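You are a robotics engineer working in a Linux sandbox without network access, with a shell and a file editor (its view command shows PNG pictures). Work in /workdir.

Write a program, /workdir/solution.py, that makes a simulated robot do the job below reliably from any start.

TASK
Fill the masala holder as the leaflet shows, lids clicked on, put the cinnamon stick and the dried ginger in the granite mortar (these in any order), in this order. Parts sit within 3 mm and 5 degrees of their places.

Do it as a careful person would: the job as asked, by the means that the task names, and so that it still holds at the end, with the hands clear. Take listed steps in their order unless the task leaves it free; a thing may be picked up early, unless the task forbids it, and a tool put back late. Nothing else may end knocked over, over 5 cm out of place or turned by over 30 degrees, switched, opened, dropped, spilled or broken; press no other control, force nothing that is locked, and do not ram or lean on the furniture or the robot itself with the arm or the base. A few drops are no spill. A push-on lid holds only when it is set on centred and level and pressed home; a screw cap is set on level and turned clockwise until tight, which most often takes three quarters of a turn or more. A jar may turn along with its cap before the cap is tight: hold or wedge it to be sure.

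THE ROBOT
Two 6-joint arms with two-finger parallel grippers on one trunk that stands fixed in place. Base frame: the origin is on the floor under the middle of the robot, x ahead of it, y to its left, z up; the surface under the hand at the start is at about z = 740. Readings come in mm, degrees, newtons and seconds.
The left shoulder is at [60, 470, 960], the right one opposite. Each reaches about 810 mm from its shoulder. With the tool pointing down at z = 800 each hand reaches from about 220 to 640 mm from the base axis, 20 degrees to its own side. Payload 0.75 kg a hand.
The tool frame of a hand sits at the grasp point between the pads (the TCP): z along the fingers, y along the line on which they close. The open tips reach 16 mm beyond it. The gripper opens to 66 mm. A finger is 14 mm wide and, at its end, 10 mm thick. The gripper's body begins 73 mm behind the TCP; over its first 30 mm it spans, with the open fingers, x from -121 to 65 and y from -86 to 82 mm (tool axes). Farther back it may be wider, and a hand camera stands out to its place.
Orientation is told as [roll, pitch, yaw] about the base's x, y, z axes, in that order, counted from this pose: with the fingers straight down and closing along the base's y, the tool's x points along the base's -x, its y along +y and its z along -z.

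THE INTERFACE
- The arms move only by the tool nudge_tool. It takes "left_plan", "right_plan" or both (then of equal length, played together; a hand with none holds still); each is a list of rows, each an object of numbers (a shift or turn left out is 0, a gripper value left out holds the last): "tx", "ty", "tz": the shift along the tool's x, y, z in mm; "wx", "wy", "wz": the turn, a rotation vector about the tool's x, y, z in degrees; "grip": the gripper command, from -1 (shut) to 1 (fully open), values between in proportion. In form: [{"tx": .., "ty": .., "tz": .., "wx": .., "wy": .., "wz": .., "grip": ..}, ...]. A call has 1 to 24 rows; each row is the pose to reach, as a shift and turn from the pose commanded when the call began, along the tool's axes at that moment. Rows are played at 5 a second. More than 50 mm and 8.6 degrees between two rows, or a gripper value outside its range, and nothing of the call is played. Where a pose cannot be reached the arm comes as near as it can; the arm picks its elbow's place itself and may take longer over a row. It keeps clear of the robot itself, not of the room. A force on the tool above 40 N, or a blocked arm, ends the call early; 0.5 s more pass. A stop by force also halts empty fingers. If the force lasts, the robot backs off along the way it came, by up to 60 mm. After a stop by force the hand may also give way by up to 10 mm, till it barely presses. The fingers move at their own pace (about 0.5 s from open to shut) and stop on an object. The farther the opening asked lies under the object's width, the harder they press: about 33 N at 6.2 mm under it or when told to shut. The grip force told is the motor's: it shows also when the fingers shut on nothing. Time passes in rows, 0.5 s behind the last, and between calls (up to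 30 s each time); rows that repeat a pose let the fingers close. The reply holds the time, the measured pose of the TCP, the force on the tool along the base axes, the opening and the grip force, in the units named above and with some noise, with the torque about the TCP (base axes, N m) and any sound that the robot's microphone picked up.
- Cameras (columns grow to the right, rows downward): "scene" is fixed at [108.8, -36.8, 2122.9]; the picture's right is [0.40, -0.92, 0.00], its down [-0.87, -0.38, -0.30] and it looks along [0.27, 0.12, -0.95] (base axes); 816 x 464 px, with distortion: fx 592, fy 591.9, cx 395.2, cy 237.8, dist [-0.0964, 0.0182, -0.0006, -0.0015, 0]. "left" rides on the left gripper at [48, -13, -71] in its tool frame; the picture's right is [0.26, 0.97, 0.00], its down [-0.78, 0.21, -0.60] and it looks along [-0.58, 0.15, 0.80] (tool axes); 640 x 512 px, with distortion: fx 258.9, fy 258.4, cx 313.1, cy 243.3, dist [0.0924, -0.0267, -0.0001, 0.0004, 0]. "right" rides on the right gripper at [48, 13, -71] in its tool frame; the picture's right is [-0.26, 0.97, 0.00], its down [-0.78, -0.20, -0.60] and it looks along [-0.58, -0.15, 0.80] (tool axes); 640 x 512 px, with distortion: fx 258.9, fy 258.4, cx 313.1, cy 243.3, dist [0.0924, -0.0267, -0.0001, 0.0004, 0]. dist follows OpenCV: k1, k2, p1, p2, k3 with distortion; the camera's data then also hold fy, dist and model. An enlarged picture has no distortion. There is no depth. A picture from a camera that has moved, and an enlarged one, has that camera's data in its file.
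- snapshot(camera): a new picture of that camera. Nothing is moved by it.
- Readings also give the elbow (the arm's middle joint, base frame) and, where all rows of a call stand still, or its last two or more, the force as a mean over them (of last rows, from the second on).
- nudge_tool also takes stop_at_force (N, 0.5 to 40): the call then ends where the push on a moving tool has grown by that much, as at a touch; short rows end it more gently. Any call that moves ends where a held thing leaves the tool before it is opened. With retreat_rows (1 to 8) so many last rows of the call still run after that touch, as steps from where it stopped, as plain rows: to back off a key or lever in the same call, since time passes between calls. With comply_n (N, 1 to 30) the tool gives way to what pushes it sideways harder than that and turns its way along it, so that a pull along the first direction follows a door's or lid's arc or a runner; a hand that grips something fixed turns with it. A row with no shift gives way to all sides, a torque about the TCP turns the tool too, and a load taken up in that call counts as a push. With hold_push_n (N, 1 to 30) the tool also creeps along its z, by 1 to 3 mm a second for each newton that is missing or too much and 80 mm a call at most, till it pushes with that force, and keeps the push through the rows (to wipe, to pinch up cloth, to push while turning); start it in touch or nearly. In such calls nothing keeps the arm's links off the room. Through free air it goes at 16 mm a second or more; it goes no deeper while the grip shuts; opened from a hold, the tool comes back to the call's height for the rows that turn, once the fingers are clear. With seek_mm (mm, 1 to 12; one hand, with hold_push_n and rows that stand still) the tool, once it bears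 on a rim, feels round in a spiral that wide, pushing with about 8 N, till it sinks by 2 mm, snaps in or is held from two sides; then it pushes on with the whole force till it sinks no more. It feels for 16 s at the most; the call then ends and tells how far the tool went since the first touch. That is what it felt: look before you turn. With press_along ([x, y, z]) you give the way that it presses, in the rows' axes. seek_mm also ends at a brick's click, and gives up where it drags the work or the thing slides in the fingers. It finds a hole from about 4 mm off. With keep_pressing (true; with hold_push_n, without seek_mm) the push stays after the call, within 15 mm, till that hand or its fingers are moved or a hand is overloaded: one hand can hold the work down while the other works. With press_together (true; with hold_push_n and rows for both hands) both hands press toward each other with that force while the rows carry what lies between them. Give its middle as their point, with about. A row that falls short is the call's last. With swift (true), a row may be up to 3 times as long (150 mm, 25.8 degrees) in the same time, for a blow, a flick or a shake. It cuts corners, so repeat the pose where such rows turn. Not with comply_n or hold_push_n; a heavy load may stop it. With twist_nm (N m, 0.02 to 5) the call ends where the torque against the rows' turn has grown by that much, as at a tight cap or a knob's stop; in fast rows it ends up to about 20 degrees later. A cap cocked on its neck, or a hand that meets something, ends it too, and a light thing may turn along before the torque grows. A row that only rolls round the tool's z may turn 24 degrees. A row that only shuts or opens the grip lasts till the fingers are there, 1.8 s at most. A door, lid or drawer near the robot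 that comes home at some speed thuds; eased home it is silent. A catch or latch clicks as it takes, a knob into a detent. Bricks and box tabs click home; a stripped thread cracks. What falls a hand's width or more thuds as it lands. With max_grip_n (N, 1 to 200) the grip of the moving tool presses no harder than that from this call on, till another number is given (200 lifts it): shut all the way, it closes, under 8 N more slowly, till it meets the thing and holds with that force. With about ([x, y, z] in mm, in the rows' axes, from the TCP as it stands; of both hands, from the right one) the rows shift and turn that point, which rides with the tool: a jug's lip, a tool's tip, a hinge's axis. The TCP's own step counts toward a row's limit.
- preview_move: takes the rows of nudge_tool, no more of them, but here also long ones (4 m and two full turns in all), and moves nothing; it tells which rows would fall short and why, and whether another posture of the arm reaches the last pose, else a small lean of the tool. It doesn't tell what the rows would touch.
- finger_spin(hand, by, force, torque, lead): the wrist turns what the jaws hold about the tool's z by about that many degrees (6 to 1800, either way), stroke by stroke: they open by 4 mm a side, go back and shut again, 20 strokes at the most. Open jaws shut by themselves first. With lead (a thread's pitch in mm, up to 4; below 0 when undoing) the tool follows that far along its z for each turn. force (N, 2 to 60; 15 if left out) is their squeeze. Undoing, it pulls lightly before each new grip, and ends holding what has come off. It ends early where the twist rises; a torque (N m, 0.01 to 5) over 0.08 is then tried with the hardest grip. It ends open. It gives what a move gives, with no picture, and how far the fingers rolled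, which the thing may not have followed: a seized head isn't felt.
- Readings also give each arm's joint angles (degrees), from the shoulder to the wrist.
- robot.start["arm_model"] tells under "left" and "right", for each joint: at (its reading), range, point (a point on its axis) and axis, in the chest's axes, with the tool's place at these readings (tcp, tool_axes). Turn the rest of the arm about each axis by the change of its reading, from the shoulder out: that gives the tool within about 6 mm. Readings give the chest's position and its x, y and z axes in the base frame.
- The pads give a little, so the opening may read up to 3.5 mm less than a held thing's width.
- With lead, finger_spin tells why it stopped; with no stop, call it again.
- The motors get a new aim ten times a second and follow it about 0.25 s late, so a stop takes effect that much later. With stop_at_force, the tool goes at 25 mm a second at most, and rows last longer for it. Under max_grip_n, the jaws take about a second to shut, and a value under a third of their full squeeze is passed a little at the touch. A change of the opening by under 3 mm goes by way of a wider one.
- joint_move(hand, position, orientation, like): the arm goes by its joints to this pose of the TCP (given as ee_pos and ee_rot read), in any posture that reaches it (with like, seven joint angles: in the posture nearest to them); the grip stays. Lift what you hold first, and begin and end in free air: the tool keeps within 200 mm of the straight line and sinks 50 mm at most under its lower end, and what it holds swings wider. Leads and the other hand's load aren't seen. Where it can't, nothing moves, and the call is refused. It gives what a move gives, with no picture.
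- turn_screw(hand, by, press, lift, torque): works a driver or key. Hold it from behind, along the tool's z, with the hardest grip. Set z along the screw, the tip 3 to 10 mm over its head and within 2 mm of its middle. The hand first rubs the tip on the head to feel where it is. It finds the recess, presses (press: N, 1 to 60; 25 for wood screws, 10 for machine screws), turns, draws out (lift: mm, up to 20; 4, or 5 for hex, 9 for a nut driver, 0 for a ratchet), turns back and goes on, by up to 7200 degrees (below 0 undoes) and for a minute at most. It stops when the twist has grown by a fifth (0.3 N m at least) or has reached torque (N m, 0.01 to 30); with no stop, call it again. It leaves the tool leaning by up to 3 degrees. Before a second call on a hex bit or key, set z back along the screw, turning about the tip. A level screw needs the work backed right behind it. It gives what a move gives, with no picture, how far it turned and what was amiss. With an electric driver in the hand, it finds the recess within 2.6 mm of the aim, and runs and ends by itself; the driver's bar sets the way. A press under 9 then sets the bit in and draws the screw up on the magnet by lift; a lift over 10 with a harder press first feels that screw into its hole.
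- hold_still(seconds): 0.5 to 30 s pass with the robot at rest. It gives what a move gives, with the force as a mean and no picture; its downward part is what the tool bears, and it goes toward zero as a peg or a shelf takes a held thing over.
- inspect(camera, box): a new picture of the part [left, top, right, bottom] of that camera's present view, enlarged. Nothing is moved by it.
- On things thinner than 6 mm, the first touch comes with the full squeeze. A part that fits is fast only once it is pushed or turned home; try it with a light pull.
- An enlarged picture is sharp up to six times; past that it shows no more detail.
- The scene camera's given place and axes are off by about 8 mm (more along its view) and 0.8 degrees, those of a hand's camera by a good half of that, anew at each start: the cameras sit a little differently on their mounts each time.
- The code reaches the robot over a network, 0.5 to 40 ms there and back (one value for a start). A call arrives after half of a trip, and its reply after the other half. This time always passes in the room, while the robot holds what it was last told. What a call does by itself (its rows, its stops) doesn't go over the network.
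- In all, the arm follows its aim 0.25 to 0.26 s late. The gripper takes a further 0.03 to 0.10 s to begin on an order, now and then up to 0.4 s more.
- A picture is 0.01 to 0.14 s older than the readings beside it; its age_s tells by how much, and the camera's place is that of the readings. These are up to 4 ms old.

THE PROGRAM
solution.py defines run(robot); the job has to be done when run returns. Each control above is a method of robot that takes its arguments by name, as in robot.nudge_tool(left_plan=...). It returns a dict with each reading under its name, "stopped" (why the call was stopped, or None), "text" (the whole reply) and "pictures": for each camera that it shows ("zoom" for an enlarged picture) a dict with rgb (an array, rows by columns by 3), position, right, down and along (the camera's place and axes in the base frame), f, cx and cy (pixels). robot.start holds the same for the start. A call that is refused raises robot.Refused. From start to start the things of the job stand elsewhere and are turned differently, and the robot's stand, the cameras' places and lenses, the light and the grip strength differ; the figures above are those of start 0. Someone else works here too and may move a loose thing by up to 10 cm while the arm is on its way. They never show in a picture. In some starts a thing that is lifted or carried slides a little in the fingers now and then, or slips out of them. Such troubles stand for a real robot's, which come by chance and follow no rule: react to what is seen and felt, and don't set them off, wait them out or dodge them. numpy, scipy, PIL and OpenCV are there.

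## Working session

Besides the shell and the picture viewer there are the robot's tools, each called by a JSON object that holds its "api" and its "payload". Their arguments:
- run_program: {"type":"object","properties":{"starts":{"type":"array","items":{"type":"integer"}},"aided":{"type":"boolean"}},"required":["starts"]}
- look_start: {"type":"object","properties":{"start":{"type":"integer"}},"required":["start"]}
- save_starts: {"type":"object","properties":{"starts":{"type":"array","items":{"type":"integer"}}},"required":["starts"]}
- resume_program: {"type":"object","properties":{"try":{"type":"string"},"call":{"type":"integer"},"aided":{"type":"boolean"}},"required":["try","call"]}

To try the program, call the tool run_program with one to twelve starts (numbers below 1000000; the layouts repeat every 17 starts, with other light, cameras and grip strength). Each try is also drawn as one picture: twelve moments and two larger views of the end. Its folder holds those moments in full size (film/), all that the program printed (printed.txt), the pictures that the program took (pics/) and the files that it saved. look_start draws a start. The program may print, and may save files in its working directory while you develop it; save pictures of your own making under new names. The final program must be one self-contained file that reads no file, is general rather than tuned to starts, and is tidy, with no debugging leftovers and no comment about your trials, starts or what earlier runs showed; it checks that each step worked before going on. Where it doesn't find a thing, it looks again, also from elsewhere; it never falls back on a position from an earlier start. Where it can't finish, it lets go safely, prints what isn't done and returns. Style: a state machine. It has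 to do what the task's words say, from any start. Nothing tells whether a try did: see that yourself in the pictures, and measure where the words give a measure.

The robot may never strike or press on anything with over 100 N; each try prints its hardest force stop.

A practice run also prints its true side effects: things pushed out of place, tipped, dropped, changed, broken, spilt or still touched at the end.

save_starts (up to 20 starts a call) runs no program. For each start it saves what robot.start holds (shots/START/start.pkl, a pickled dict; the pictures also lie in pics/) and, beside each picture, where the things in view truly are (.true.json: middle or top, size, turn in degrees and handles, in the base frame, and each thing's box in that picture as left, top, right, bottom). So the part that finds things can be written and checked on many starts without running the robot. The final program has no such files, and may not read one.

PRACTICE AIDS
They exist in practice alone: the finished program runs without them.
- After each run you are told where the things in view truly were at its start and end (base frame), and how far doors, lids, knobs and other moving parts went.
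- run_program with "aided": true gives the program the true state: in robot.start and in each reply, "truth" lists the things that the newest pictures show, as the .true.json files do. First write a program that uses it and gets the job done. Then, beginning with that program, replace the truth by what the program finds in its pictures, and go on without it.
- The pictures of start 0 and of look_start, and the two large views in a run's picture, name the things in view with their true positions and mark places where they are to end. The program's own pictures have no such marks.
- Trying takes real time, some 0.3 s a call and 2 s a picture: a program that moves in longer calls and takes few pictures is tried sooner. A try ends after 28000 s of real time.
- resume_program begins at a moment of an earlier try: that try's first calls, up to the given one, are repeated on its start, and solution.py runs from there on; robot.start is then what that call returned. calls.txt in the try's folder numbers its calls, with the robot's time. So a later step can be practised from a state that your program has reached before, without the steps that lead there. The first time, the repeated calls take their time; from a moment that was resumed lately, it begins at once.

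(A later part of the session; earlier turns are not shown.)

```bash
cd /workdir; ls runs | tail -15; ls runs/038_start1153 runs/038_start1153/pics | head -60; cat runs/038_start1153/printed.txt
```

```text
037_start1131
037_start1132
037_start1134
038_start1141
038_start1142
038_start1143
038_start1144
038_start1145
038_start1147
038_start1148
038_start1151
038_start1152
038_start1153
038_start1154
038_start1155
runs/038_start1153:
calls.txt
film
film.png
pics
printed.txt
solution.py

runs/038_start1153/pics:
000_left.json
000_left.png
000_right.json
000_right.png
000_scene.json
000_scene.png
009_zoom.json
009_zoom.png
010_zoom.json
010_zoom.png
011_zoom.json
011_zoom.png
012_zoom.json
012_zoom.png
013_zoom.json
013_zoom.png
014_zoom.json
014_zoom.png
015_zoom.json
015_zoom.png
016_zoom.json
016_zoom.png
017_zoom.json
017_zoom.png
018_zoom.json
018_zoom.png
019_zoom.json
019_zoom.png
020_zoom.json
020_zoom.png
021_zoom.json
021_zoom.png
023_zoom.json
023_zoom.png
024_zoom.json
024_zoom.png
025_zoom.json
025_zoom.png
026_zoom.json
026_zoom.png
027_zoom.json
027_zoom.png
028_zoom.json
028_zoom.png
029_zoom.json
029_zoom.png
030_zoom.json
030_zoom.png
031_zoom.json
031_zoom.png
032_zoom.json
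Setback: the holder is not in sight
Setback: the holder is not in sight
Setback: the holder is not in sight
Setback: the holder is not in sight
Setback: the holder is not in sight
Setback: the holder is not in sight
Setback: the holder is not in sight
Setback: the holder is not in sight
Setback: the holder is not in sight
Setback: the holder is not in sight
Setback: the holder is not in sight
Setback: the holder is not in sight
Not done: clove tin in its well
Not done: cardamom tin in its well
Not done: pepper tin in its well
Not done: tea tin in its well
Not done: lid on the clove tin
Not done: lid on the cardamom tin
Not done: lid on the pepper tin
Not done: lid on the tea tin
Not done: mortar in its recess
Not done: pestle in its slot
Not done: scoop in its slot
Not done: cinnamon in the mortar
Not done: ginger in the mortar
```

```bash
cd /workdir; cat src/30_survey.py
```

```text
# ---------------------------------------------------------------- the survey from above

AREA = ((205.0, 835.0), (-595.0, 665.0))
GRAIN = 0.7
LOOKING_DOWN = np.array([[0, -1, 0], [-1, 0, 0], [0, 0, -1]])


def zoom_boxes(scene):
    """Boxes of the scene picture whose enlargements cover the work area."""
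    (x0, x1), (y0, y1) = AREA
    grid = np.stack(np.meshgrid(np.arange(x0, x1 + 1, 10), np.arange(y0, y1 + 1, 10), BOARD_TOP), -1)
    pixels = scene.project(grid.reshape(-1, 3))
    pixels = pixels[scene.inside(pixels, 0)]
    width = 16 * round(scene.focal[0] * 0.42 / 16)
    size = np.array([width, width * 9 // 16])
    limit = np.array(scene.rgb.shape[1::-1]) - size

    def corners(values, length):
        count = int(np.ceil(np.ptp(values) / (length - 8)))
        return np.linspace(values.min(), values.max() - length, count)

    boxes = []
    for top in corners(pixels[:, 1], size[1]):
        band = pixels[(pixels[:, 1] >= top) & (pixels[:, 1] <= top + size[1])]
        for left in corners(band[:, 0], size[0]):
            corner = np.clip([left, top], 0, limit).astype(int)
            boxes.append([int(value) for value in (*corner, *(corner + size))])
    return boxes


def stitch(tiles):
    """Join enlargements that were taken from about one point into a picture that looks straight down from there."""
    (x0, x1), (y0, y1) = AREA
    size = (round((y1 - y0) / GRAIN), round((x1 - x0) / GRAIN))
    eye = np.mean([tile.camera[:3, 3] for tile in tiles], 0)
    focal, centre = (eye[2] - BOARD_TOP) / GRAIN, ((y1 - eye[1]) / GRAIN, (x1 - eye[0]) / GRAIN)
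    top = Picture(np.zeros((*size[::-1], 3), np.uint8), (focal, focal), centre, pose(eye, LOOKING_DOWN))
    for tile in tiles:
        warp = top.from_plane(BOARD_TOP) @ np.linalg.inv(tile.from_plane(BOARD_TOP))
        cv2.warpPerspective(tile.rgb, warp, size, top.rgb, cv2.INTER_LINEAR, cv2.BORDER_TRANSPARENT)
    return top


def scan(top, outline, height, yaws, shrink):
    """Slide a level outline over the top view; gives the best score and its yaw at each cell."""
    maps = top.edge_maps(shrink)
    origin = top.ground(np.array(top.rgb.shape[1::-1]) / 2, height)
    scale = top.focal[0] / (top.camera[2, 3] - height) / shrink
    pad = int(np.linalg.norm(outline.points, axis=1).max() * 1.15 * scale) + 2
    padded = np.pad(maps, ((0, 0), (pad, pad), (pad, pad))).astype(np.uint16)
    rows, columns = maps.shape[1:]
    best, best_yaw = np.zeros((rows, columns), np.uint16), np.zeros((rows, columns), np.float32)
    for yaw in yaws:
        pixels, normals = draw(top, outline.moved(inverse(top.camera) @ flat(*origin, yaw)))
        cells = np.clip(np.round((pixels - top.project(origin)) / shrink), -pad, pad).astype(int) + pad
        total = np.zeros_like(best)
        for (column, row), index in zip(cells, direction_bins(normals)):
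            total += padded[index, row:row + rows, column:column + columns]
        best_yaw[total > best] = yaw
        np.maximum(best, total, out=best)
    return best / np.float32(255 * len(outline.points)), best_yaw


def likely_poses(top, outline, height, yaws, shrink, count, gap, weights=1):
    """The poses at which a level outline scores best, at least gap apart."""
    scores, best_yaw = scan(top, outline, height, yaws, shrink)
    scores *= weights
    for _ in range(count):
        row, column = np.unravel_index(scores.argmax(), scores.shape)
        pixel = (np.array([column, row]) + 0.5) * shrink - 0.5
        yield flat(*top.ground(pixel, height), best_yaw[row, column])
        cv2.circle(scores, (int(column), int(row)), int(gap / GRAIN / shrink), 0, -1)


BOARD_OUTLINE = rectangle(np.zeros(3), *BOARD_SIZE, (0.4, -0.9, -0.2), 12)
NAMES = {"mortar": ["mortar"], "tin": SPICES, "lid": ["lid"] * 4, "pestle": ["pestle"], "scoop": ["scoop"],
         "cinnamon": ["cinnamon"], "ginger": ["ginger"]}
CELL = 2.0
GRID = np.stack(np.broadcast_arrays(np.arange(*AREA[0], CELL)[:, None], np.arange(*AREA[1], CELL), TABLE_TOP), -1)


def cells_of(points):
    cells = np.round((points[..., :2] - GRID[0, 0, :2]) / CELL).astype(int)
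    return tuple(np.clip(cells, 0, np.array(GRID.shape[:2]) - 1).T)


def levelled(where, height):
    return flat(where[0, 3], where[1, 3], height, yaw_of(where))


def within(where, size, points, inset=0.0):
    return (np.abs(apply(inverse(where), points)[..., :2]) < np.array(size) / 2 - inset).all(-1)


def teak_tone(picture, holder, by_hand):
    """The colour of the holder's bare wood, which a hand's camera shows richer; other colours are judged against it."""
    pixels = picture.project(apply(holder, patch((0, 12, 0), 320, 4)))
    return np.median(tone(picture.sample(pixels[picture.inside(pixels)])), 0) - by_hand * np.array([0, 0.1, 0.14])


def unlikeness(look, name):
    usual, vary = LOOKS[name]
    return np.linalg.norm((look - usual) / vary, axis=-1)


def fit_tumbled(top, banded, middle):
    """The pose of a tin of any lean about this point, and how sure it is; banded tells where its colour shows."""
    outline_at, to_camera = outliner(KINDS["tin"].shape, top), inverse(top.camera)
    shifts = np.array(list(itertools.product(*[np.arange(-18, 18.1, 1.5)] * 2, [0])))

    def agreement(where):
        eye, shares = apply(inverse(where), top.camera[:3, 3]), []
        for points in TIN_BAND, TIN_STEEL:
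            facing = points[(unit(points * [1, 1, 0]) * unit(eye - points)).sum(1) > 0.25]
            found = ndimage.map_coordinates(banded, top.project(apply(where, facing)).T[::-1], order=0)
            shares.append(found.sum() / max(len(found), 1))
        return min(shares[0] / 0.6, 1) * (1 - shares[1])

    starts, fits = [], []
    for lean, azimuth in itertools.product(np.arange(15, 106, 15) * DEG, np.arange(0, 360, 15) * DEG):
        where = pose(middle, turn(rot_z(azimuth)[:, 0] * lean)) @ pose(-20 * UP)
        scores = edge_scores(top, outline_at(where).moved(to_camera), shifts @ to_camera[:3, :3].T, 2)
        where = shifted(where, shifts[scores.argmax()])
        starts.append((where, scores.max() * (0.3 + agreement(where))))
    for where, _ in sorted(starts, key=lambda each: -each[1])[:4]:
        frame = pose(apply(where, 26 * UP))
        fit = fit_outline(top, outline_at, where, frame, spread((3, 3, 0.01), 8), reaches=(4, 3, 2, 2, 2))
        fits.append((fit.pose, (fit.support + fit.weakest) / 2 * agreement(fit.pose)))
    return max(fits, key=lambda each: each[1])


class World:
    """What the surveys have shown: the board, the holder, the loose things and what else is in the way.

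    The scene camera's pose is corrected by its first sight of the holder; a calibrated hand's camera is taken as it is.
    """

    def __init__(self, by_hand=False, holder=None):
        self.by_hand, self.correction, self.holder = by_hand, np.eye(4) if by_hand else None, holder
        self.first_holder = self.board = self.top = self.teak = None
        self.clutter = self.in_clutter = self.room_in_view = np.zeros(GRID.shape[:2])
        self.things, self.placed, self.not_there, self.posts = [], [], [], []
        self.slack = 0

    def named(self, name):
        return [thing for thing in self.things if thing.name == name]

    def take_in(self, top):
        """Take in a new top view; tells whether the holder is in it."""
        self.top = top
        if self.correction is not None:
            top.camera = self.correction @ top.camera
        if not self.find_holder():
            return False
        self.teak = teak_tone(top, self.holder, self.by_hand)
        if self.board is None:
            self.first_holder = self.holder
            self.find_board()
        return True

    def update(self, done, checked):
        """Find the loose things, and give those of the seats that are indeed filled.

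        A seat that has been checked before counts as filled unless its thing is clearly seen elsewhere.
        """
        lidded = [seat.pose[0, 3] for seat in done if seat.name == "lid"]
        shown = [seat for seat in done if seat.kind_name == "tin" and seat.pose[0, 3] in lidded or self.shows(seat)]
        filled = [seat for seat in done if seat in shown or seat in checked]
        note('    not shown', [(seat.title, seat in checked) for seat in done if seat not in shown]) if len(shown) < len(done) else 0  #DEV
        self.placed = [seat.thing(self.holder) for seat in filled]
        former, self.things = self.things, []
        for kind_name in NAMES:
            self.find_things(kind_name, filled, former)
        for seat in [seat for seat in filled if seat not in shown]:
            others = [other for other in filled if other is not seat]
            if any(self.find_things(kind, others, [], 0.6) for kind in NAMES if seat.name in NAMES[kind]):
                filled = others
        self.find_clutter()
        self.room_in_view = ndimage.distance_transform_edt(self.top.sample(self.top.project(GRID)).any(-1)) * CELL
        if not self.posts:
            self.posts = [pestle.pose @ flat(x, y, 0)
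                          for pestle in self.named("pestle") for x in (-25, 25) for y in (-19, 19)]
        return filled

    def add_from(self, top, done):
        """Look for the missing things in a top view of a hand's camera."""
        self.top, self.teak = top, teak_tone(top, self.holder, True)
        for kind_name in NAMES:
            for thing in self.find_things(kind_name, done, [], 0.4):
                thing.seen_by_hand = True

    def shows(self, seat):
        """Whether a seat's thing is seen in it; a spice in the mortar is told by its colour."""
        where = self.holder @ seat.pose
        if seat.depth:
            thing, sure = self.examine(seat.kind_name, where, seated=True)
            note('      shows', seat.title, thing.name, '%.2f' % sure, (inverse(where) @ thing.pose)[:2, 3]) if sure < 0.3 or apart(thing.pose, where) > 3 else 0  #DEV
            return sure > 0 and thing.name == seat.name and apart(thing.pose, where) < 7
        inside = patch((0, 0, 0), 64, 64)
        colours = self.tones(apply(where, inside[np.linalg.norm(inside, axis=1) < 32])) - self.teak
        look, vary = np.array(LOOKS[seat.name])[:, 1:3]
        note('      shows', seat.title, (np.abs(colours[:, 1:] - look) < 0.1 + vary).all(1).sum())  #DEV
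        return (np.abs(colours[:, 1:] - look) < 0.1 + vary).all(1).sum() > 130

    def tones(self, points):
        return tone(self.top.sample(self.top.project(points)))

    def find_holder(self):
        top, first = self.top, self.correction is None
        sigma = spread((10, 10, 25), (0.8, 0.8, 3)) if first else spread((10, 10, 0.01), (0.001, 0.001, 3))
        for swing in (180,) if first else (10, 180):
            yaws = np.arange(-swing, swing + 1, 2) * DEG + (0 if first else yaw_of(self.holder))
            guesses = [self.holder] * (not first)
            guesses += likely_poses(top, HOLDER_OUTLINE[::4], HOLDER_TOP, yaws, 4, 3, 6)
            fit = max((fit_outline(top, HOLDER_OUTLINE.moved, guess, guess, sigma, reaches=(8, 6, 4, 3, 2, 2))
                       for guess in guesses), key=lambda each: each.strength)
            if fit.support > 0.45:
                break
        else:
            return False
        if first:
            eye, normal = top.camera[:3, 3], fit.pose[:3, 2]
            upright = pose(eye) @ pose(rotation=turn(np.cross(normal, UP))) @ pose(-eye)
            self.correction = shifted(upright, UP * (HOLDER_TOP - (upright @ fit.pose)[2, 3]))
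            top.camera, fit.pose = self.correction @ top.camera, self.correction @ fit.pose
        self.holder = levelled(fit.pose, HOLDER_TOP)
        return True

    def find_board(self):
        guesses = likely_poses(self.top, BOARD_OUTLINE, BOARD_TOP, np.arange(-115, -65, 0.6) * DEG, 4, 6, 5)
        fits = [fit_outline(self.top, BOARD_OUTLINE.moved, guess, guess, spread((10, 10, 0.01), (0.001, 0.001, 1)),
                            reaches=(14, 8, 4, 3)) for guess in guesses]
        self.board = max(fits, key=lambda fit: fit.strength).pose

    def surface(self, points):
        """The height of what lies under these points: table, board or holder."""
        heights = np.where(within(self.board, BOARD_SIZE, points), BOARD_TOP, TABLE_TOP)
        return np.where(within(self.holder, HOLDER_SIZE, points), HOLDER_TOP, heights)

    def floor(self, points):
        """The same, but with the holder's hollows."""
        return self.surface(points) - HOLLOW_DEPTH * in_hollow(apply(inverse(self.holder), points))

    def settled(self, where, underside):
        """Move a thing along the camera's line of sight until these points of it rest on what is under them."""
        sight = self.top.camera[:3, 3] - where[:3, 3]
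        for _ in range(2):
            points = apply(where, underside)
            where = shifted(where, sight * (self.floor(points) - points[:, 2]).max() / sight[2])
        return where

    def rest(self, kind, where):
        """The same for a thing that is about level; a lid may rest on a tin."""
        sight = self.top.camera[:3, 3] - where[:3, 3]
        on_tin = shifted(where, sight * (HOLDER_TOP + 34 - where[2, 3]) / sight[2])
        tins = [thing for thing in self.placed if thing.kind_name == "tin"]
        if kind is KINDS["lid"] and any(apart(tin.pose, on_tin) < 18 for tin in tins):
            return on_tin
        return self.settled(where, kind.footprint(kind.undercut + (5 if lean_of(where) < 4 * DEG else 2)))

    def leanings(self, where):
        """The ways in which a round thing may lean where it stands, as turns about the world's axes."""
        local = apply(inverse(self.board), where[:3, 3])
        turns = [np.zeros(3)]
        if within(self.holder, HOLDER_SIZE, where[:3, 3], -30):
            turns += [rot_z(index * np.pi / 6)[:, 0] * (13 + 12 * (index % 2)) * DEG for index in range(12)]
        for axis in (0, 1):
            if -8 < abs(local[axis]) - BOARD_SIZE[axis] / 2 < 38:
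                turns.append(np.cross(UP, self.board[:3, axis]) * np.sign(local[axis]) * 11 * DEG)
        return turns

    def examine(self, kind_name, guess, seated=False):
        """Fit a thing of this kind near the guess; gives it with how sure that is (0..1, less 1 if implausible)."""
        kind = KINDS[kind_name]
        guess = guess if seated else self.rest(kind, guess)
        askew = not seated and len(self.leanings(guess)) > 3
        outline_at = outliner(kind.near if askew else kind.shape, self.top)
        frame = pose(apply(guess, UP * kind.pivot))
        if kind.round:
            turns = [np.zeros(3)] if seated else self.leanings(guess)
            sigma = spread((3, 3, 0.01), (5, 5, 0.001) if len(turns) > 1 else 0.001)
        else:
            turns, sigma = [np.zeros(3), np.pi * UP], spread((3, 3, 0.01), (*[8 if askew else 0.001] * 2, 6))
        starts = [frame @ pose(rotation=turn(swing)) @ inverse(frame) @ guess for swing in turns]
        fit = max((fit_outline(self.top, outline_at, start, frame, sigma, reaches=(5, 3, 2, 2)) for start in starts),
                  key=lambda each: each.strength)
        where = fit.pose if seated else self.rest(kind, fit.pose)
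        face = self.tones(apply(where, kind.face))
        look = np.r_[np.median(face, 0) - self.teak, face[:, 0].std()]
        unlike, name = min((unlikeness(look, name), name) for name in NAMES[kind_name])
        plausible = (fit.support > min(kind.least_support * (0.7 if seated else 1), 0.47) and unlike < 4.3
                     and np.median(np.abs(np.diff(face[:, 0]))) >= kind.least_speckle)
        sure = (fit.support + fit.weakest) / 2 / (1 + (unlike / 4) ** 2)
        keep(what='examine', name=name, kind=kind_name, seated=seated, support=fit.support, weakest=fit.weakest, unlike=unlike, look=look, speckle=np.median(np.abs(np.diff(face[:, 0]))), pose=where) if seated or SPY else 0  #DEV
        thing = Thing(name, where)
        return thing, sure * (1 if seated else self.trust(thing)) - (not plausible)

    def trust(self, thing):
        """A sighting counts for less each time that it has come to nothing."""
        return 0.6 ** sum(each.name == thing.name and apart(each.sighted, thing.pose) < 8 for each in self.not_there)

    def reconsider(self, name):
        """Doubt the sightings of this name or, if there are none left, give those doubted before another chance."""
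        if self.named(name):
            self.not_there += self.named(name)
        else:
            self.not_there = [thing for thing in self.not_there if thing.name != name]

    def tumbled(self, name):
        """Sightings of a tin that leans or lies in any way; it is looked for where the colour of its band shows."""
        colours = cv2.blur(tone(self.top.smooth)[..., 1:], (5, 5)) - self.teak[1:]
        banded = np.linalg.norm(colours - BAND_TONES[name], axis=-1) < 0.55
        blobs = ndimage.binary_closing(ndimage.binary_opening(banded, iterations=3), iterations=5)
        _, _, statistics, centres = cv2.connectedComponentsWithStats(blobs.astype(np.uint8))
        for area, centre in zip(statistics[:, cv2.CC_STAT_AREA], centres):
            middle = self.top.ground(centre, self.surface(self.top.ground(centre, HOLDER_TOP)) + 25)
            if 500 < area < 6000 and not self.in_clutter[cells_of(middle)]:
                where, sure = fit_tumbled(self.top, banded, middle)
                thing = tin_at(name, shifted(self.settled(where, TIN_CORE), 2 * UP))
                note('      tumbled', name, thing.pose[:3, 3], 'lean %.0f sure %.2f' % (lean_of(where) / DEG, sure)) if sure > 0.35 else 0  #DEV
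                if sure > 0.45:
                    yield thing, sure * self.trust(thing)

    def taken(self, thing, others):
        """Whether a thing's middle lies, in the picture, on another thing or on a like-looking part of the holder."""
        pixel = self.top.project(thing.pivot()[:3, 3])
        on_holder = apply(inverse(self.holder), self.top.ground(pixel, HOLDER_TOP))[:2]
        if thing.kind.round and np.linalg.norm(on_holder - list(WELLS.values()), axis=1).min() < 4:
            return True
        if thing.name == "cinnamon" and 0 < (np.array(HOLDER_SIZE) / 2 - np.abs(on_holder)).min() < 18:
            return True
        for other in others:
            if thing.name == "lid" and other.kind_name == "tin" and other in self.placed:
                continue
            local = apply(inverse(other.pose), self.top.ground(pixel, other.pivot()[2, 3]))[:2] / other.kind.size[:2]
            if (np.hypot(*local) if other.kind.round else np.abs(local).max()) < 0.5:
                return True
        return False

    def likeness(self, names):
        """For each cell of half the top view's size, how much it looks like the face of one of these (0..1)."""
        tones = tone(self.top.smooth)
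        mean = cv2.blur(tones, (11, 11))
        uneven = np.sqrt(np.maximum(cv2.blur(tones[..., 0] ** 2, (11, 11)) - mean[..., 0] ** 2, 0))
        look = np.dstack([mean - self.teak, uneven])[1::2, 1::2]
        return 1 / (1 + np.min([unlikeness(look, name) for name in names], 0) ** 2 / 40)

    def find_things(self, kind_name, done, former, least=0.22):
        """Add and give the missing things of a kind; they are first looked for where they were before."""
        kind = KINDS[kind_name]
        wanted = collections.Counter(NAMES[kind_name]) - collections.Counter(each.name for each in done + self.things)
        former = [thing for thing in former if thing.name in wanted]

        def choose(sightings):
            chosen = []
            for thing, sure in sorted(sightings, key=lambda each: -each[1]):
                if (sure >= least and sum(other.name == thing.name for other in chosen) < wanted[thing.name]
                        and not self.taken(thing, self.things + chosen + self.placed)
                        and not self.in_clutter[cells_of(thing.pose[:3, 3])]):
                    chosen.append(thing)
            return chosen

        def again(thing, shift=0):
            upright = pose(thing.pivot()[:3, 3] - UP * kind.pivot)
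            level = upright if kind.round else levelled(thing.pose, thing.pose[2, 3])
            return self.examine(kind_name, shifted(level, shift))

        sightings = [again(thing) for thing in former]
        if len(choose([each for each in sightings if each[1] > kind.least_support])) < sum(wanted.values()):
            template = kind.shape.outline(UP * 1e5).moved(pose(-UP * kind.pivot))
            template = template[::1 + len(template.points) // 60]
            yaws = [0] if kind.round else np.arange(0, 360, 7.5) * DEG
            weights = 1 if kind.round else self.likeness(wanted)
            guesses = likely_poses(self.top, template, BOARD_TOP + kind.pivot, yaws, 2, 18, 14, weights)
            sightings += [self.examine(kind_name, shifted(guess, -UP * kind.pivot)) for guess in guesses]
        if kind_name == "tin":
            standing = {thing.name for thing in choose([each for each in sightings if each[1] > 0.5])}
            sightings += itertools.chain(*map(self.tumbled, sorted(set(wanted) - standing)))
        if len(clear := choose(sightings)) < sum(wanted.values()):
            doubtful = [thing for thing, sure in sorted(sightings, key=lambda each: -(each[1] % 1))
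                        if thing.name in wanted and not self.taken(thing, self.things + clear + self.placed)]
            around = circle((0, 0, 0), 7, spacing=7).points
            sightings += [again(thing, shift) for thing in doubtful[:2] for shift in around]
        found = choose(sightings + [(thing, 0.55) for thing in former if thing.seen_by_hand])
        self.things += found
        return found

    def silhouettes(self):
        """The cells of the table that the loose things cover in the top view."""
        eye, covered = self.top.camera[:3, 3], np.zeros(GRID.shape[:2], np.uint8)
        for thing in self.things:
            rays = apply(thing.pose, thing.kind.corners()) - eye
            rows, columns = cells_of(eye + rays * (TABLE_TOP - eye[2]) / rays[:, 2:])
            cv2.fillConvexPoly(covered, cv2.convexHull(np.c_[columns, rows].astype(np.int32)), 1)
        return ndimage.distance_transform_edt(covered == 0) * CELL < 9

    def find_clutter(self):
        """Whatever stands behind the board, such as the leaflet, is taken to rise steeply from its foot."""
        tones, covered = self.tones(GRID) - self.teak, self.silhouettes()
        behind = apply(inverse(self.board), GRID)[..., 1] > BOARD_SIZE[1] / 2 + 20
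        odd = (tones[..., 1] < -0.35) | (np.abs(tones[..., 2]) > 0.45)
        odd &= behind & ~within(self.holder, HOLDER_SIZE, GRID, -12) & ~covered
        odd = ndimage.binary_opening(np.pad(odd, 20, "edge"), iterations=2)
        odd = ndimage.binary_closing(np.maximum.accumulate(odd), np.ones((1, 21)))
        depth = ndimage.distance_transform_edt(odd[20:-20, 20:-20]) * CELL
        self.clutter = np.where((depth > 0) & ~covered | (depth > 30), TABLE_TOP + np.minimum(15 + 3 * depth, 270), 0)
        self.in_clutter = (ndimage.distance_transform_edt(depth <= 30) * CELL < 25) & (depth > 0)
```

```bash
cd /workdir; cat src/60_job.py
```

```text
# ---------------------------------------------------------------- the job

MOST_SETBACKS, MOST_MOVES = 8, 90
FEELING = [np.zeros(3)] * 2 + [radius * rot_z(angle + radius)[:, 0]
                               for radius in (1.3, 2.6, 4.0) for angle in np.arange(6) * np.pi / 3]


class Setback(Exception):
    """A step did not work out; the job looks afresh and goes on from what it sees."""


class Job:
    """The state machine: each state is a method that returns the next one.

    At first:        wake - survey - calibrate - survey (- change_surveyor - survey)
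    For each thing:  choose - approach - grasp - carry - aim - insert (- press) - release - check - survey
    Where need be:   search, for what the survey does not show; draw_holder, to bring far seats within reach;
                     set_down instead of insert, for a spice or at a handier spot; look_again, for a seat that
                     is not seen; adapt, to a thing that has slid in the fingers; withdraw, for one that does not go
                     in; press_from_above, for a lid that has not clicked
    On a setback:    recover (- carry it back, or put_down) - survey
    At last:         finish
    """

    def __init__(self, robot):
        self.robot = robot
        self.arms = [Arm(robot, hand) for hand in SIDES]
        self.world = World()
        self.scene = Picture.of(robot.start["pictures"]["scene"])
        self.surveyor = None
        self.done, self.checked, self.searched_for = [], set(), set()
        self.move = self.held = self.away = self.calibrated_on = None
        self.setbacks = self.moves = self.tries = 0

    def run(self):
        state = self.wake
        while state:
            note('%6.1f' % max(arm.reply['time_s'] for arm in self.arms), state.__name__)  #DEV
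            keep(what='state', name=state.__name__, wall=_time.time(), cpu=_time.process_time(), time=max(arm.reply['time_s'] for arm in self.arms))  #DEV
            try:
                state = state()
            except Exception as trouble:
                note('SETBACK', repr(trouble), '' if isinstance(trouble, (Setback, Stopped)) else _traceback.format_exc())  #DEV
                print("Setback:", trouble)
                self.setbacks += 1
                state = self.recover if self.setbacks < MOST_SETBACKS + 4 else None
        for seat in SEATS:
            if seat not in self.done:
                print("Not done:", seat.title)

    # What is known

    def planner(self):
        return Planner(self.arms, self.world, self.done)

    def sight(self, arm):
        return Sight(arm, self.world.things + self.planner().placed, self.held)

    def missing(self):
        """The names of which more things are still needed than are seen lying about."""
        names = [seat.name for seat in self.planner().left]
        return {name for name in names if names.count(name) > len(self.world.named(name))}

    def holding(self):
        return self.held is not None and self.move.arm.opening > 4 and self.move.arm.squeeze > 4

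    def tool_over(self, height):
        """The tool's pose that has the held thing this high over the place where it is to end."""
        return shifted(self.move.end, UP * height) @ inverse(self.held.pose)

    def height_over(self):
        return (self.move.arm.tool @ self.held.pose)[2, 3] - self.move.end[2, 3]

    def least_height(self, gap):
        """The height over its place down to which the held thing can go with the fingers this far off the ground."""
        fingers = apply(self.tool_over(0), finger_points(self.move.arm.opening))
        return max((self.world.surface(fingers) + gap - fingers[:, 2]).max(), -2)

    # Ways of the arms; only one at a time is away from its resting place

    def travel(self, arm, goal, **options):
        if self.away not in (None, arm):
            self.park()
        self.away = arm
        arm.run_along(route(arm, goal, self.planner().terrain(), self.held), 36 if self.held is None else 24, **options)

    def park(self):
        if self.away is not None:
            self.travel(self.away, self.away.model.tool(self.away.resting(90 * DEG)))
            self.away = None

    def top_view(self, arm):
        """The work area as the scene camera sees it or, given an arm, that arm's camera from high above."""
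        if arm is None:
            self.park()
            replies = (self.robot.inspect(camera="scene", box=box) for box in zoom_boxes(self.scene))
            snap_count(len(zoom_boxes(self.scene)))  #DEV
            return stitch([Picture.of(reply["pictures"]["zoom"]) for reply in replies])
        tiles = []
        for goal in lookouts(arm):
            self.travel(arm, goal, opening=0)
            tiles += map(arm.enlargement, ABOVE_FINGERS)
        snap_count(len(tiles))  #DEV
        keep(what='lookout', hand=arm.hand, number=snap_count(0), tiles=[(t.focal, t.centre, t.camera) for t in tiles])  #DEV
        return stitch(tiles)

    # States that find things out

    def wake(self):
        for arm in self.arms:
            arm.jump(pose((330, 380 * arm.side, 1030), aimed(0, 0)))
            arm.sweep(arm.resting(40 * DEG), opening=WIDE_OPEN)
            arm.sweep(arm.resting(90 * DEG))
        return self.survey

    def survey(self):
        """See from above where everything is, and whether all that was put in place is there."""
        if not self.world.take_in(self.top_view(self.surveyor)):
            raise Setback("the holder is not in sight")
        self.done = self.world.update(self.done, self.checked)
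        if set(self.done) - self.checked:
            self.setbacks = 0
        self.checked = set(self.done)
        note('   ', snap_count(0), 'holder', self.world.holder[:2, 3], '%.1f' % (yaw_of(self.world.holder) / DEG), ' '.join('%s(%.0f,%.0f,%.0f/%.0f)' % (t.name[:3] + '!' * t.fallen, *t.pose[:3, 3], lean_of(t.pose) / DEG) for t in self.world.things))  #DEV
        self.move = None
        if self.setbacks >= MOST_SETBACKS:
            return self.finish
        if self.calibrated_on is not None:
            if np.abs(as_step(inverse(self.calibrated_on) @ self.world.holder) / spread(2, 0.7)).max() > 1:
                for arm in self.arms:
                    arm.model.forget()
            self.calibrated_on = None
        if not all(arm.model.views for arm in self.arms):
            return self.calibrate
        too_low = unit(self.scene.camera[:3, 3] - self.world.holder[:3, 3])[2] < np.sin(52 * DEG)
        return self.change_surveyor if too_low and self.surveyor is None else self.choose

    def change_surveyor(self):
        """The scene camera stands too low to tell the things apart, so a hand's camera takes over the surveys."""
        world = World(True, self.world.holder)
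        if not world.take_in(self.top_view(self.arms[0])):
            raise Setback("the holder is not in sight")
        self.done = world.update(self.done, self.checked)
        self.world, self.surveyor = world, self.arms[0]
        return self.survey

    def calibrate(self):
        """Learn each arm's errors from pictures of the holder."""
        self.moves += 1
        if self.moves > MOST_MOVES:
            return self.finish
        holder = self.calibrated_on = self.world.holder
        for arm in self.arms:
            model, worst = arm.model, 0
            for goal in itertools.islice(viewpoints(arm, self.planner().terrain()), 0 if model.views else 12):
                self.travel(arm, goal, opening=WIDE_OPEN)
                sight = self.sight(arm)
                if model.fingertips is None:
                    model.fingertips = sight.fingertips()
                fit = sight.holder(holder, *((spread(15, 3), 21, 2) if model.views else (spread(25, 5), 50, 6)))
                fit = sight.holder(fit.pose, spread(15, 3))
                if fit.support > 0.5 and fit.count > 100:
                    model.views.append((arm.joints, holder @ inverse(fit.pose) @ sight.picture.camera))
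                    worst = model.solve()
                if len(model.views) == 7 or worst > 7:
                    break
            note('   ', arm.hand, len(model.views), 'worst %.1f' % worst, 'offsets', model.numbers[:6] / DEG, 'base', model.numbers[12:18] / spread(1, 1), 'mount', model.numbers[18:] / spread(1, 1))  #DEV
            if len(model.views) < 4 or worst > 7:
                model.forget()
                raise Setback(f"the {arm.hand} hand's pictures of the holder do not agree")
        return self.survey

    def search(self):
        """Look with the hands' cameras for what the survey does not show."""
        self.searched_for |= self.missing()
        for arm in self.arms:
            if self.missing() and arm is not self.surveyor:
                self.world.add_from(self.top_view(arm), self.done)
                note('   ', arm.hand, ' '.join('%s(%.0f,%.0f,%.0f/%.0f)' % (t.name[:3] + '!' * t.fallen, *t.pose[:3, 3], lean_of(t.pose) / DEG) for t in self.world.things if t.seen_by_hand))  #DEV
        return self.choose

    def choose(self):
        planner = self.planner()
        self.moves, self.tries = self.moves + 1, 0
        if not planner.due or self.moves > MOST_MOVES:
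            return self.finish
        if self.missing() - self.searched_for:
            return self.search
        for self.world.slack in (0, 3, 6):
            pull = None if self.missing() or self.world.slack else planner.pull()
            self.move = planner.room_for(pull) or pull if pull else planner.next_move()
            if self.move:
                break
        else:
            self.searched_for = set()
            self.world.reconsider(planner.due[0].name)
            raise Setback(f"no way is seen to get the {planner.due[0].title}")
        if self.move is pull:
            return self.draw_holder
        note('   ', self.move.thing.name, self.move.arm.hand, 'to', self.move.seat and self.move.seat.title, 'tilt %.0f effort %.1f' % (np.arcsin(-self.move.grasp[2, 0]) / DEG, self.move.effort), 'SLACK' * self.world.slack)  #DEV
        return self.approach

    # States that handle things

    def draw_holder(self):
        """Draw the holder a little nearer with the shut fingers."""
        pull = self.move
        arm = pull.arm
        self.travel(arm, shifted(pull.start, 70 * UP), opening=0)
        holder = self.holder_seen(self.sight(arm), 12)
        if holder is None:
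            raise Setback("the holder is not where it was")
        start = holder @ inverse(self.world.holder) @ pull.start
        arm.glide(shifted(start, 20 * UP))
        arm.glide(start, 6, free=False)
        if arm.tool[2, 3] > start[2, 3] + 6:
            raise Setback("the fingers missed the hollow")
        way = (pull.end - pull.start)[:3, 3]
        arm.glide(shifted(start, way + 3 * unit(way) - 3 * UP), 6, free=False)
        note('    pulled', arm.tool[:3, 3] - start[:3, 3], way, pull.holder[:2, 3], yaw_of(pull.holder) / DEG)  #DEV
        arm.glide(shifted(arm.tool, -8 * unit(way)), 6, free=False)
        arm.glide(shifted(arm.tool, 60 * UP), free=False)
        self.world.holder = pull.holder
        return self.survey

    def holder_seen(self, sight, reach):
        """Where the hand's camera sees the holder, within this reach of where the survey saw it; or None."""
        fit = sight.holder(self.world.holder, spread((reach / 2, reach / 2, 2), (0.25, 0.25, reach / 6)), reach, 2)
        note('    holder', as_step(inverse(self.world.holder) @ fit.pose) / spread(1, 1), 'support %.2f %d' % (fit.support, fit.count))  #DEV
        return fit.pose if fit.support > 0.6 and fit.count > 8 + reach else None

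    def follow_seat(self, sight, reach):
        """Take the place where the held thing is to end from a picture of the holder or, for a lid, of its tin."""
        move, holder = self.move, self.holder_seen(sight, reach)
        found = holder is not None
        if found:
            move.end, move.holder = holder @ inverse(move.holder) @ move.end, holder
        if move.seat.name == "lid":
            tins = [thing for thing in sight.things if thing.kind_name == "tin"]
            tin, below = min(tins, key=lambda each: apart(each.pose, move.end)), move.end @ flat(0, 0, -41.5)
            sigma = spread((1.5, 1.5, 1) if found else (3, 3, 1), (0.3, 0.3, 0.01))
            fit = sight.thing(tin, below, sigma, 0 if found else 4.5)
            note('    tin', fit.pose[:3, 3] - below[:3, 3], 'support %.2f %d' % (fit.support, fit.count))  #DEV
            if fit.support > (0.3 if found else 0.5):
                move.end, found = shifted(move.end, (fit.pose - below)[:3, 3] * [1, 1, 0]), True
        return found

    def locate(self, reach):
        """Take the pose of the thing that is to be picked up from a picture of the hand's camera, if it is in it."""
        move = self.move
        thing, kind = move.thing, move.thing.kind
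        on_holder = within(self.world.holder, HOLDER_SIZE, move.start[:3, 3], -15)
        askew = on_holder or thing.fallen or lean_of(move.start) > 6 * DEG
        lean = 6 if askew or kind.round and len(self.world.leanings(move.start)) > 1 else 0.3
        if on_holder and kind.round and lean_of(move.start) > 4 * DEG and not thing.measured:
            lean = 16
        height = 5 if on_holder else 2 if kind.round or askew else 1
        sigma = spread((5, 5, height), (lean, lean, 0.01 if kind.round else 4))
        sight = self.sight(move.arm)
        fit = (sight.thing if thing.measured else sight.either_way)(thing, move.start, sigma, reach)
        note('    found', fit.pose[:3, 3] - move.start[:3, 3], 'lean %.1f (%.1f) yaw %.1f support %.2f %.2f %d' % (lean_of(fit.pose) / DEG, lean_of(move.start) / DEG, wrap(yaw_of(fit.pose) - yaw_of(move.start)) / DEG, fit.support, fit.weakest, fit.count))  #DEV
        found = fit.support > max(0.85 * kind.least_support, 0.4) and fit.weakest > 0.2
        if found:
            thing.pose = move.start = fit.pose
        return found

    def approach(self):
        """Go over the thing and find it there; if it is not found, look once more from farther back."""
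        move = self.move
        arm, thing, planned = move.arm, move.thing, move.start
        goal = move.start @ move.grasp
        hover = shifted(goal, UP * max(BOARD_TOP + 88 - goal[2, 3], 45))
        self.travel(arm, hover, opening=GRIPS[thing.kind_name].opening)
        at_once = self.locate(9)
        if not at_once:
            arm.glide(drawn_back(arm, hover, 35, 25))
            if not self.locate(18):
                self.world.things.remove(thing)
                self.world.not_there.append(thing)
                raise Setback(f"the {thing.title} is not where it was")
        out_of_reach = joint_room(arm.model.rough_joints(move.start @ move.grasp)) < -0.3 * DEG
        elsewhere = apart(planned, move.start) > 9 or planned[:3, 0] @ move.start[:3, 0] < 0
        awkward = move.effort > 25 and not thing.measured
        thing.measured = True
        if out_of_reach or elsewhere or awkward:
            return self.choose
        if not at_once:
            self.travel(arm, shifted(move.start @ move.grasp, UP * (hover - goal)[2, 3]))
        return self.grasp

    def grasp(self):
        move = self.move
        arm, thing, grip = move.arm, move.thing, GRIPS[move.thing.kind_name]
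        goal, pad = move.start @ move.grasp, 8 * UP
        arm.glide(shifted(goal, move.start[:3, 2] * (thing.kind.size[2] - grip.tips + 8)))
        if not self.locate(0) and not self.locate(4.5):
            raise Setback(f"the {thing.title} is no longer in sight")
        goal = move.start @ move.grasp
        arm.trim(pad, apply(goal, pad), 2.5, 2)
        arm.glide(goal, 10, free=False)
        arm.trim(pad, apply(goal, pad), 1.5, 3)
        if arm.tool[2, 3] > goal[2, 3] + 2.5:
            arm.sink(arm.tool[2, 3] - goal[2, 3])
        note('    at', (inverse(goal) @ arm.tool)[:3, 3], 'dz %.1f' % (arm.tool[2, 3] - goal[2, 3]), 'q2 %.1f q5 %.1f' % tuple(arm.joints[[1, 4]] / DEG))  #DEV
        if arm.tool[2, 3] > goal[2, 3] + 6:
            raise Setback(f"the fingers do not get down beside the {thing.title}")
        where = inverse(arm.tool) @ thing.pose
        where[1, 3] -= apply(where, move.grip_point)[1]
        arm.relax()
        arm.grip(0)
        note('    width', arm.opening, arm.reply[arm.hand + '_finger_force'])  #DEV
        if not -7 < arm.opening - grip.width < 5:
            self.world.not_there += [thing] * (arm.opening < 3)
            raise Setback(f"the {thing.title} is not between the fingers")
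        self.held, arm.load = replace(thing, pose=where), thing.kind.mass
        self.world.things.remove(thing)
        return self.carry

    def carry(self):
        move = self.move
        self.travel(move.arm, self.tool_over(28 + (move.seat.depth if move.seat else 0)))
        return self.aim

    def aim(self):
        """See how the thing sits in the fingers, and where exactly it has to go."""
        move = self.move
        arm, seat = move.arm, move.seat
        if not self.holding():
            raise Setback(f"the {self.held.title} has slipped out")
        planned = self.tool_over(0)
        sight = self.sight(arm)
        fit = sight.in_hand(move.grip_point)
        note('    in hand', as_step(inverse(self.held.pose) @ fit.pose) / spread(1, 1), 'support %.2f %d' % (fit.support, fit.count), 'width', arm.opening)  #DEV
        if fit.support > 0.4:
            self.held.pose = fit.pose
        elif fit.visible > 50 and seat and seat.depth:
            raise Setback(f"the {self.held.title} is not seen in the fingers")
        if np.abs(as_step(inverse(planned) @ self.tool_over(0)) / spread(8, 7)).max() > 1 and self.tries < 3:
            return self.adapt
        if seat is None:
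            return self.set_down
        if not self.follow_seat(sight, 6):
            return self.look_again
        return self.insert if seat.depth else self.set_down

    def look_again(self):
        """Look for the seat more widely and from farther back."""
        move = self.move
        arm, over = move.arm, move.arm.tool
        if not arm.pinned:
            self.travel(arm, drawn_back(arm, over, 25, 45))
        if not self.follow_seat(self.sight(arm), 18):
            raise Setback("the holder is not where it was")
        self.travel(arm, self.tool_over(28 + move.seat.depth))
        return self.insert if move.seat.depth else self.set_down

    def adapt(self):
        """The thing has shifted in the fingers: find a way to set it down as it is held now, if need be elsewhere."""
        move, held, planner = self.move, self.held, self.planner()
        self.tries += 1
        if move.arm.pinned:
            return self.put_down
        spins = SPINS if held.kind.round else UNTURNED
        way = move.seat and planner.landing(move.arm, held, [move.holder @ move.seat.pose], move.seat.spins)
        if not way:
            spots = [move.end] * (move.seat is None) + planner.free_spots(held)
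            move.seat, way = None, planner.landing(move.arm, held, spots, spins + TIPPED * held.kind.round)
        if way:
            move.end = way.where
        else:
            where = move.start @ move.grasp @ held.pose
            lowest = apply(where, held.kind.corners())[:, 2].min()
            move.end = shifted(where, UP * (self.world.surface(where[:3, 3]) - lowest))
        note('    adapt', move.seat and move.seat.title, way and way.effort, move.end[:3, 3])  #DEV
        return self.carry

    def set_down(self):
        arm, least, before = self.move.arm, max(self.least_height(-1), -1), np.inf
        arm.glide(self.tool_over(least), 8, free=False)
        while self.move.seat is None and least + 3 < self.height_over() < before - 0.7:
            before = self.height_over()
            arm.sink(min(before - least, 6))
        note('    down', (self.move.arm.tool @ self.held.pose - self.move.end)[:3, 3], self.move.arm.reply[self.move.arm.hand + '_wrist_force'])  #DEV
        return self.release

    def insert(self):
        """Lower the thing into its seat; where it meets the rim, feel about for the way in."""
        move = self.move
        arm, depth, least = move.arm, move.seat.depth, self.least_height(2)
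        foot, target, home = self.held.pose[:3, 3], move.end[:3, 3], max(depth / 2 + 1, least + 4)
        def miss(): return (apply(arm.tool, foot) - target).round(1), round(lean_of(arm.tool @ self.held.pose) / DEG, 1), arm.reply[arm.hand + '_wrist_force'], arm.sounds  #DEV
        arm.sounds.clear()
        arm.glide(self.tool_over(depth + 8), 6)
        if self.height_over() > depth + 4:
            arm.trim(foot, target, 1.5, 1)
            arm.sink(self.height_over() - depth - 3)
        arm.trim(foot, target)
        note('    trimmed', *miss())  #DEV
        if self.height_over() > depth + 8 and not arm.pinned:
            return self.withdraw
        arm.sink(self.height_over() - max(depth - 7, least))
        note('    entered', *miss())  #DEV
        if not self.held.kind.round:
            arm.trim(foot, target, 0.8, 3)
            note('    centred', *miss())  #DEV
        heights = []
        for offset in FEELING:
            heights.append(self.height_over())
            if heights[-1] < np.median(heights) - 0.9:
                arm.sink(5)
                heights.clear()
                note('    caught', *miss())  #DEV
            if self.height_over() < max(depth - 3.5, least + 3.5):
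                if self.height_over() > least + 2:
                    arm.glide(self.tool_over(least), 6, free=False)
                note('    down', *miss())  #DEV
                if self.height_over() < home or not arm.pinned:
                    break
            arm.trim(foot, target + offset, 0.4, 2)
            note('    feel', offset[:2], *miss())  #DEV
        if self.height_over() < home:
            return self.press if move.seat.name == "lid" else self.release
        return self.withdraw

    def withdraw(self):
        """The thing has not gone in: lift it and aim afresh."""
        arm = self.move.arm
        self.tries += 1
        if self.tries > 2 or arm.pinned:
            raise Setback(f"the {self.held.title} does not go in")
        arm.relax()
        arm.glide(self.tool_over(max(self.move.seat.depth + 28, self.height_over() + 22)), 8, free=False)
        return self.aim

    def press(self):
        """Press the held lid down till it clicks, but not so hard that the fingers slide off it."""
        arm = self.move.arm
        for _ in range(7):
            if arm.clicked or self.height_over() < -4.5:
                break
            arm.push(3)
            note('    press', (arm.tool @ self.held.pose - self.move.end)[:3, 3], arm.reply[arm.hand + '_wrist_force'], arm.sounds)  #DEV
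        return self.release

    def release(self):
        move = self.move
        arm = move.arm
        move.thing = Thing(self.held.name, arm.tool @ self.held.pose, self.held.fallen)
        self.world.things.append(move.thing)
        self.held, arm.load, self.tries = None, 0.0, 0
        arm.relax()
        arm.grip(arm.opening + 10)
        arm.glide(shifted(arm.tool, 45 * UP), free=False)
        arm.resync()
        return self.check if move.seat else self.survey

    def check(self):
        """See from close by whether the thing sits in its place."""
        move = self.move
        arm, thing, seat = move.arm, move.thing, move.seat
        if seat.depth:
            sight = self.sight(arm)
            holder = sight.holder(move.holder, spread((3, 3, 2), (0.25, 0.25, 1)), 6, 2)
            fit = sight.in_seat(thing, move.end)
            off = inverse(holder.pose @ seat.pose) @ fit.pose
            note('    check', off[:3, 3], 'lean %.1f yaw %.1f pitch %.1f' % (lean_of(off) / DEG, yaw_of(off) / DEG, np.arcsin(off[2, 0]) / DEG), 'support %.2f %d holder %.2f %d' % (fit.support, fit.count, holder.support, holder.count), arm.sounds)  #DEV
            seen = fit.support > thing.kind.least_support and holder.support > 0.5
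            amiss = seen and not seat.holds(off)
            thing.pose = self.world.holder @ seat.pose @ off if seen else thing.pose
            if seat.name == "lid" and not arm.clicked:
                return self.choose if amiss or self.tries else self.press_from_above
            if amiss and seat.name != "lid":
                return self.choose
            if seen:
                self.checked.add(seat)
                self.setbacks = 0
        self.world.things.remove(thing)
        self.done.append(seat)
        return self.survey

    def press_from_above(self):
        """Press a lid that lies on its tin home with the shut fingertips."""
        move = self.move
        arm = move.arm
        self.tries += 1
        rotation = arm.tool[:3, :3]
        tip = np.array([4.0 * np.sign(-rotation[2, 0]), 0, 16])
        goal = pose(apply(move.end, 15 * UP) - rotation @ tip, rotation)
        arm.glide(shifted(goal, 12 * UP), 8, opening=0)
        arm.trim(tip, move.end[:3, 3], 1.5)
        arm.glide(shifted(goal, -UP), 5, free=False)
        for _ in range(8):
            if not arm.clicked:
                arm.push(4)
                note('    push', (arm.tool - goal)[:3, 3], arm.reply[arm.hand + '_wrist_force'], arm.sounds)  #DEV
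        arm.relax()
        arm.glide(shifted(goal, 30 * UP), free=False)
        arm.grip(WIDE_OPEN)
        return self.check

    # States that end a step or the job

    def recover(self):
        """Take a thing that is still held back to where it came from, or else put it down; with an empty hand, rise.

        A spice that has slipped out may have fallen into the mortar; the survey will tell.
        """
        arm, move = self.away, self.move
        if arm is None:
            return self.survey
        arm.relax()
        holding = self.holding()
        if holding and (arm.pinned or move.end is move.start or self.setbacks > MOST_SETBACKS):
            return self.put_down
        if isinstance(move, Move):
            if self.held and not holding and move.seat and not move.seat.depth:
                self.done.append(move.seat)
            arm.mishaps.append((move.start if self.held is None else move.end) @ move.grasp)
            move.end, move.seat, self.tries = move.start, None, 0
        if not holding:
            self.held, arm.load = None, 0.0
            arm.grip(min(arm.opening + 12, WIDE_OPEN))
        arm.glide(shifted(arm.tool, UP * np.clip(850 - arm.tool[2, 3], 15, 30 if holding else 70)), free=False)
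        arm.resync()
        return self.carry if holding else self.survey

    def put_down(self):
        """Lower the held thing, level, on to whatever is under it."""
        arm = self.move.arm
        where = arm.tool @ self.held.pose
        height = min(self.world.surface(apply(where, self.held.kind.footprint())).max() - 1, where[2, 3])
        with contextlib.suppress(Stopped):
            arm.glide(levelled(where, height) @ inverse(self.held.pose), 5, free=False)
        self.move.seat = None
        return self.release

    def finish(self):
        self.park()


def run(robot):
    Job(robot).run()
```

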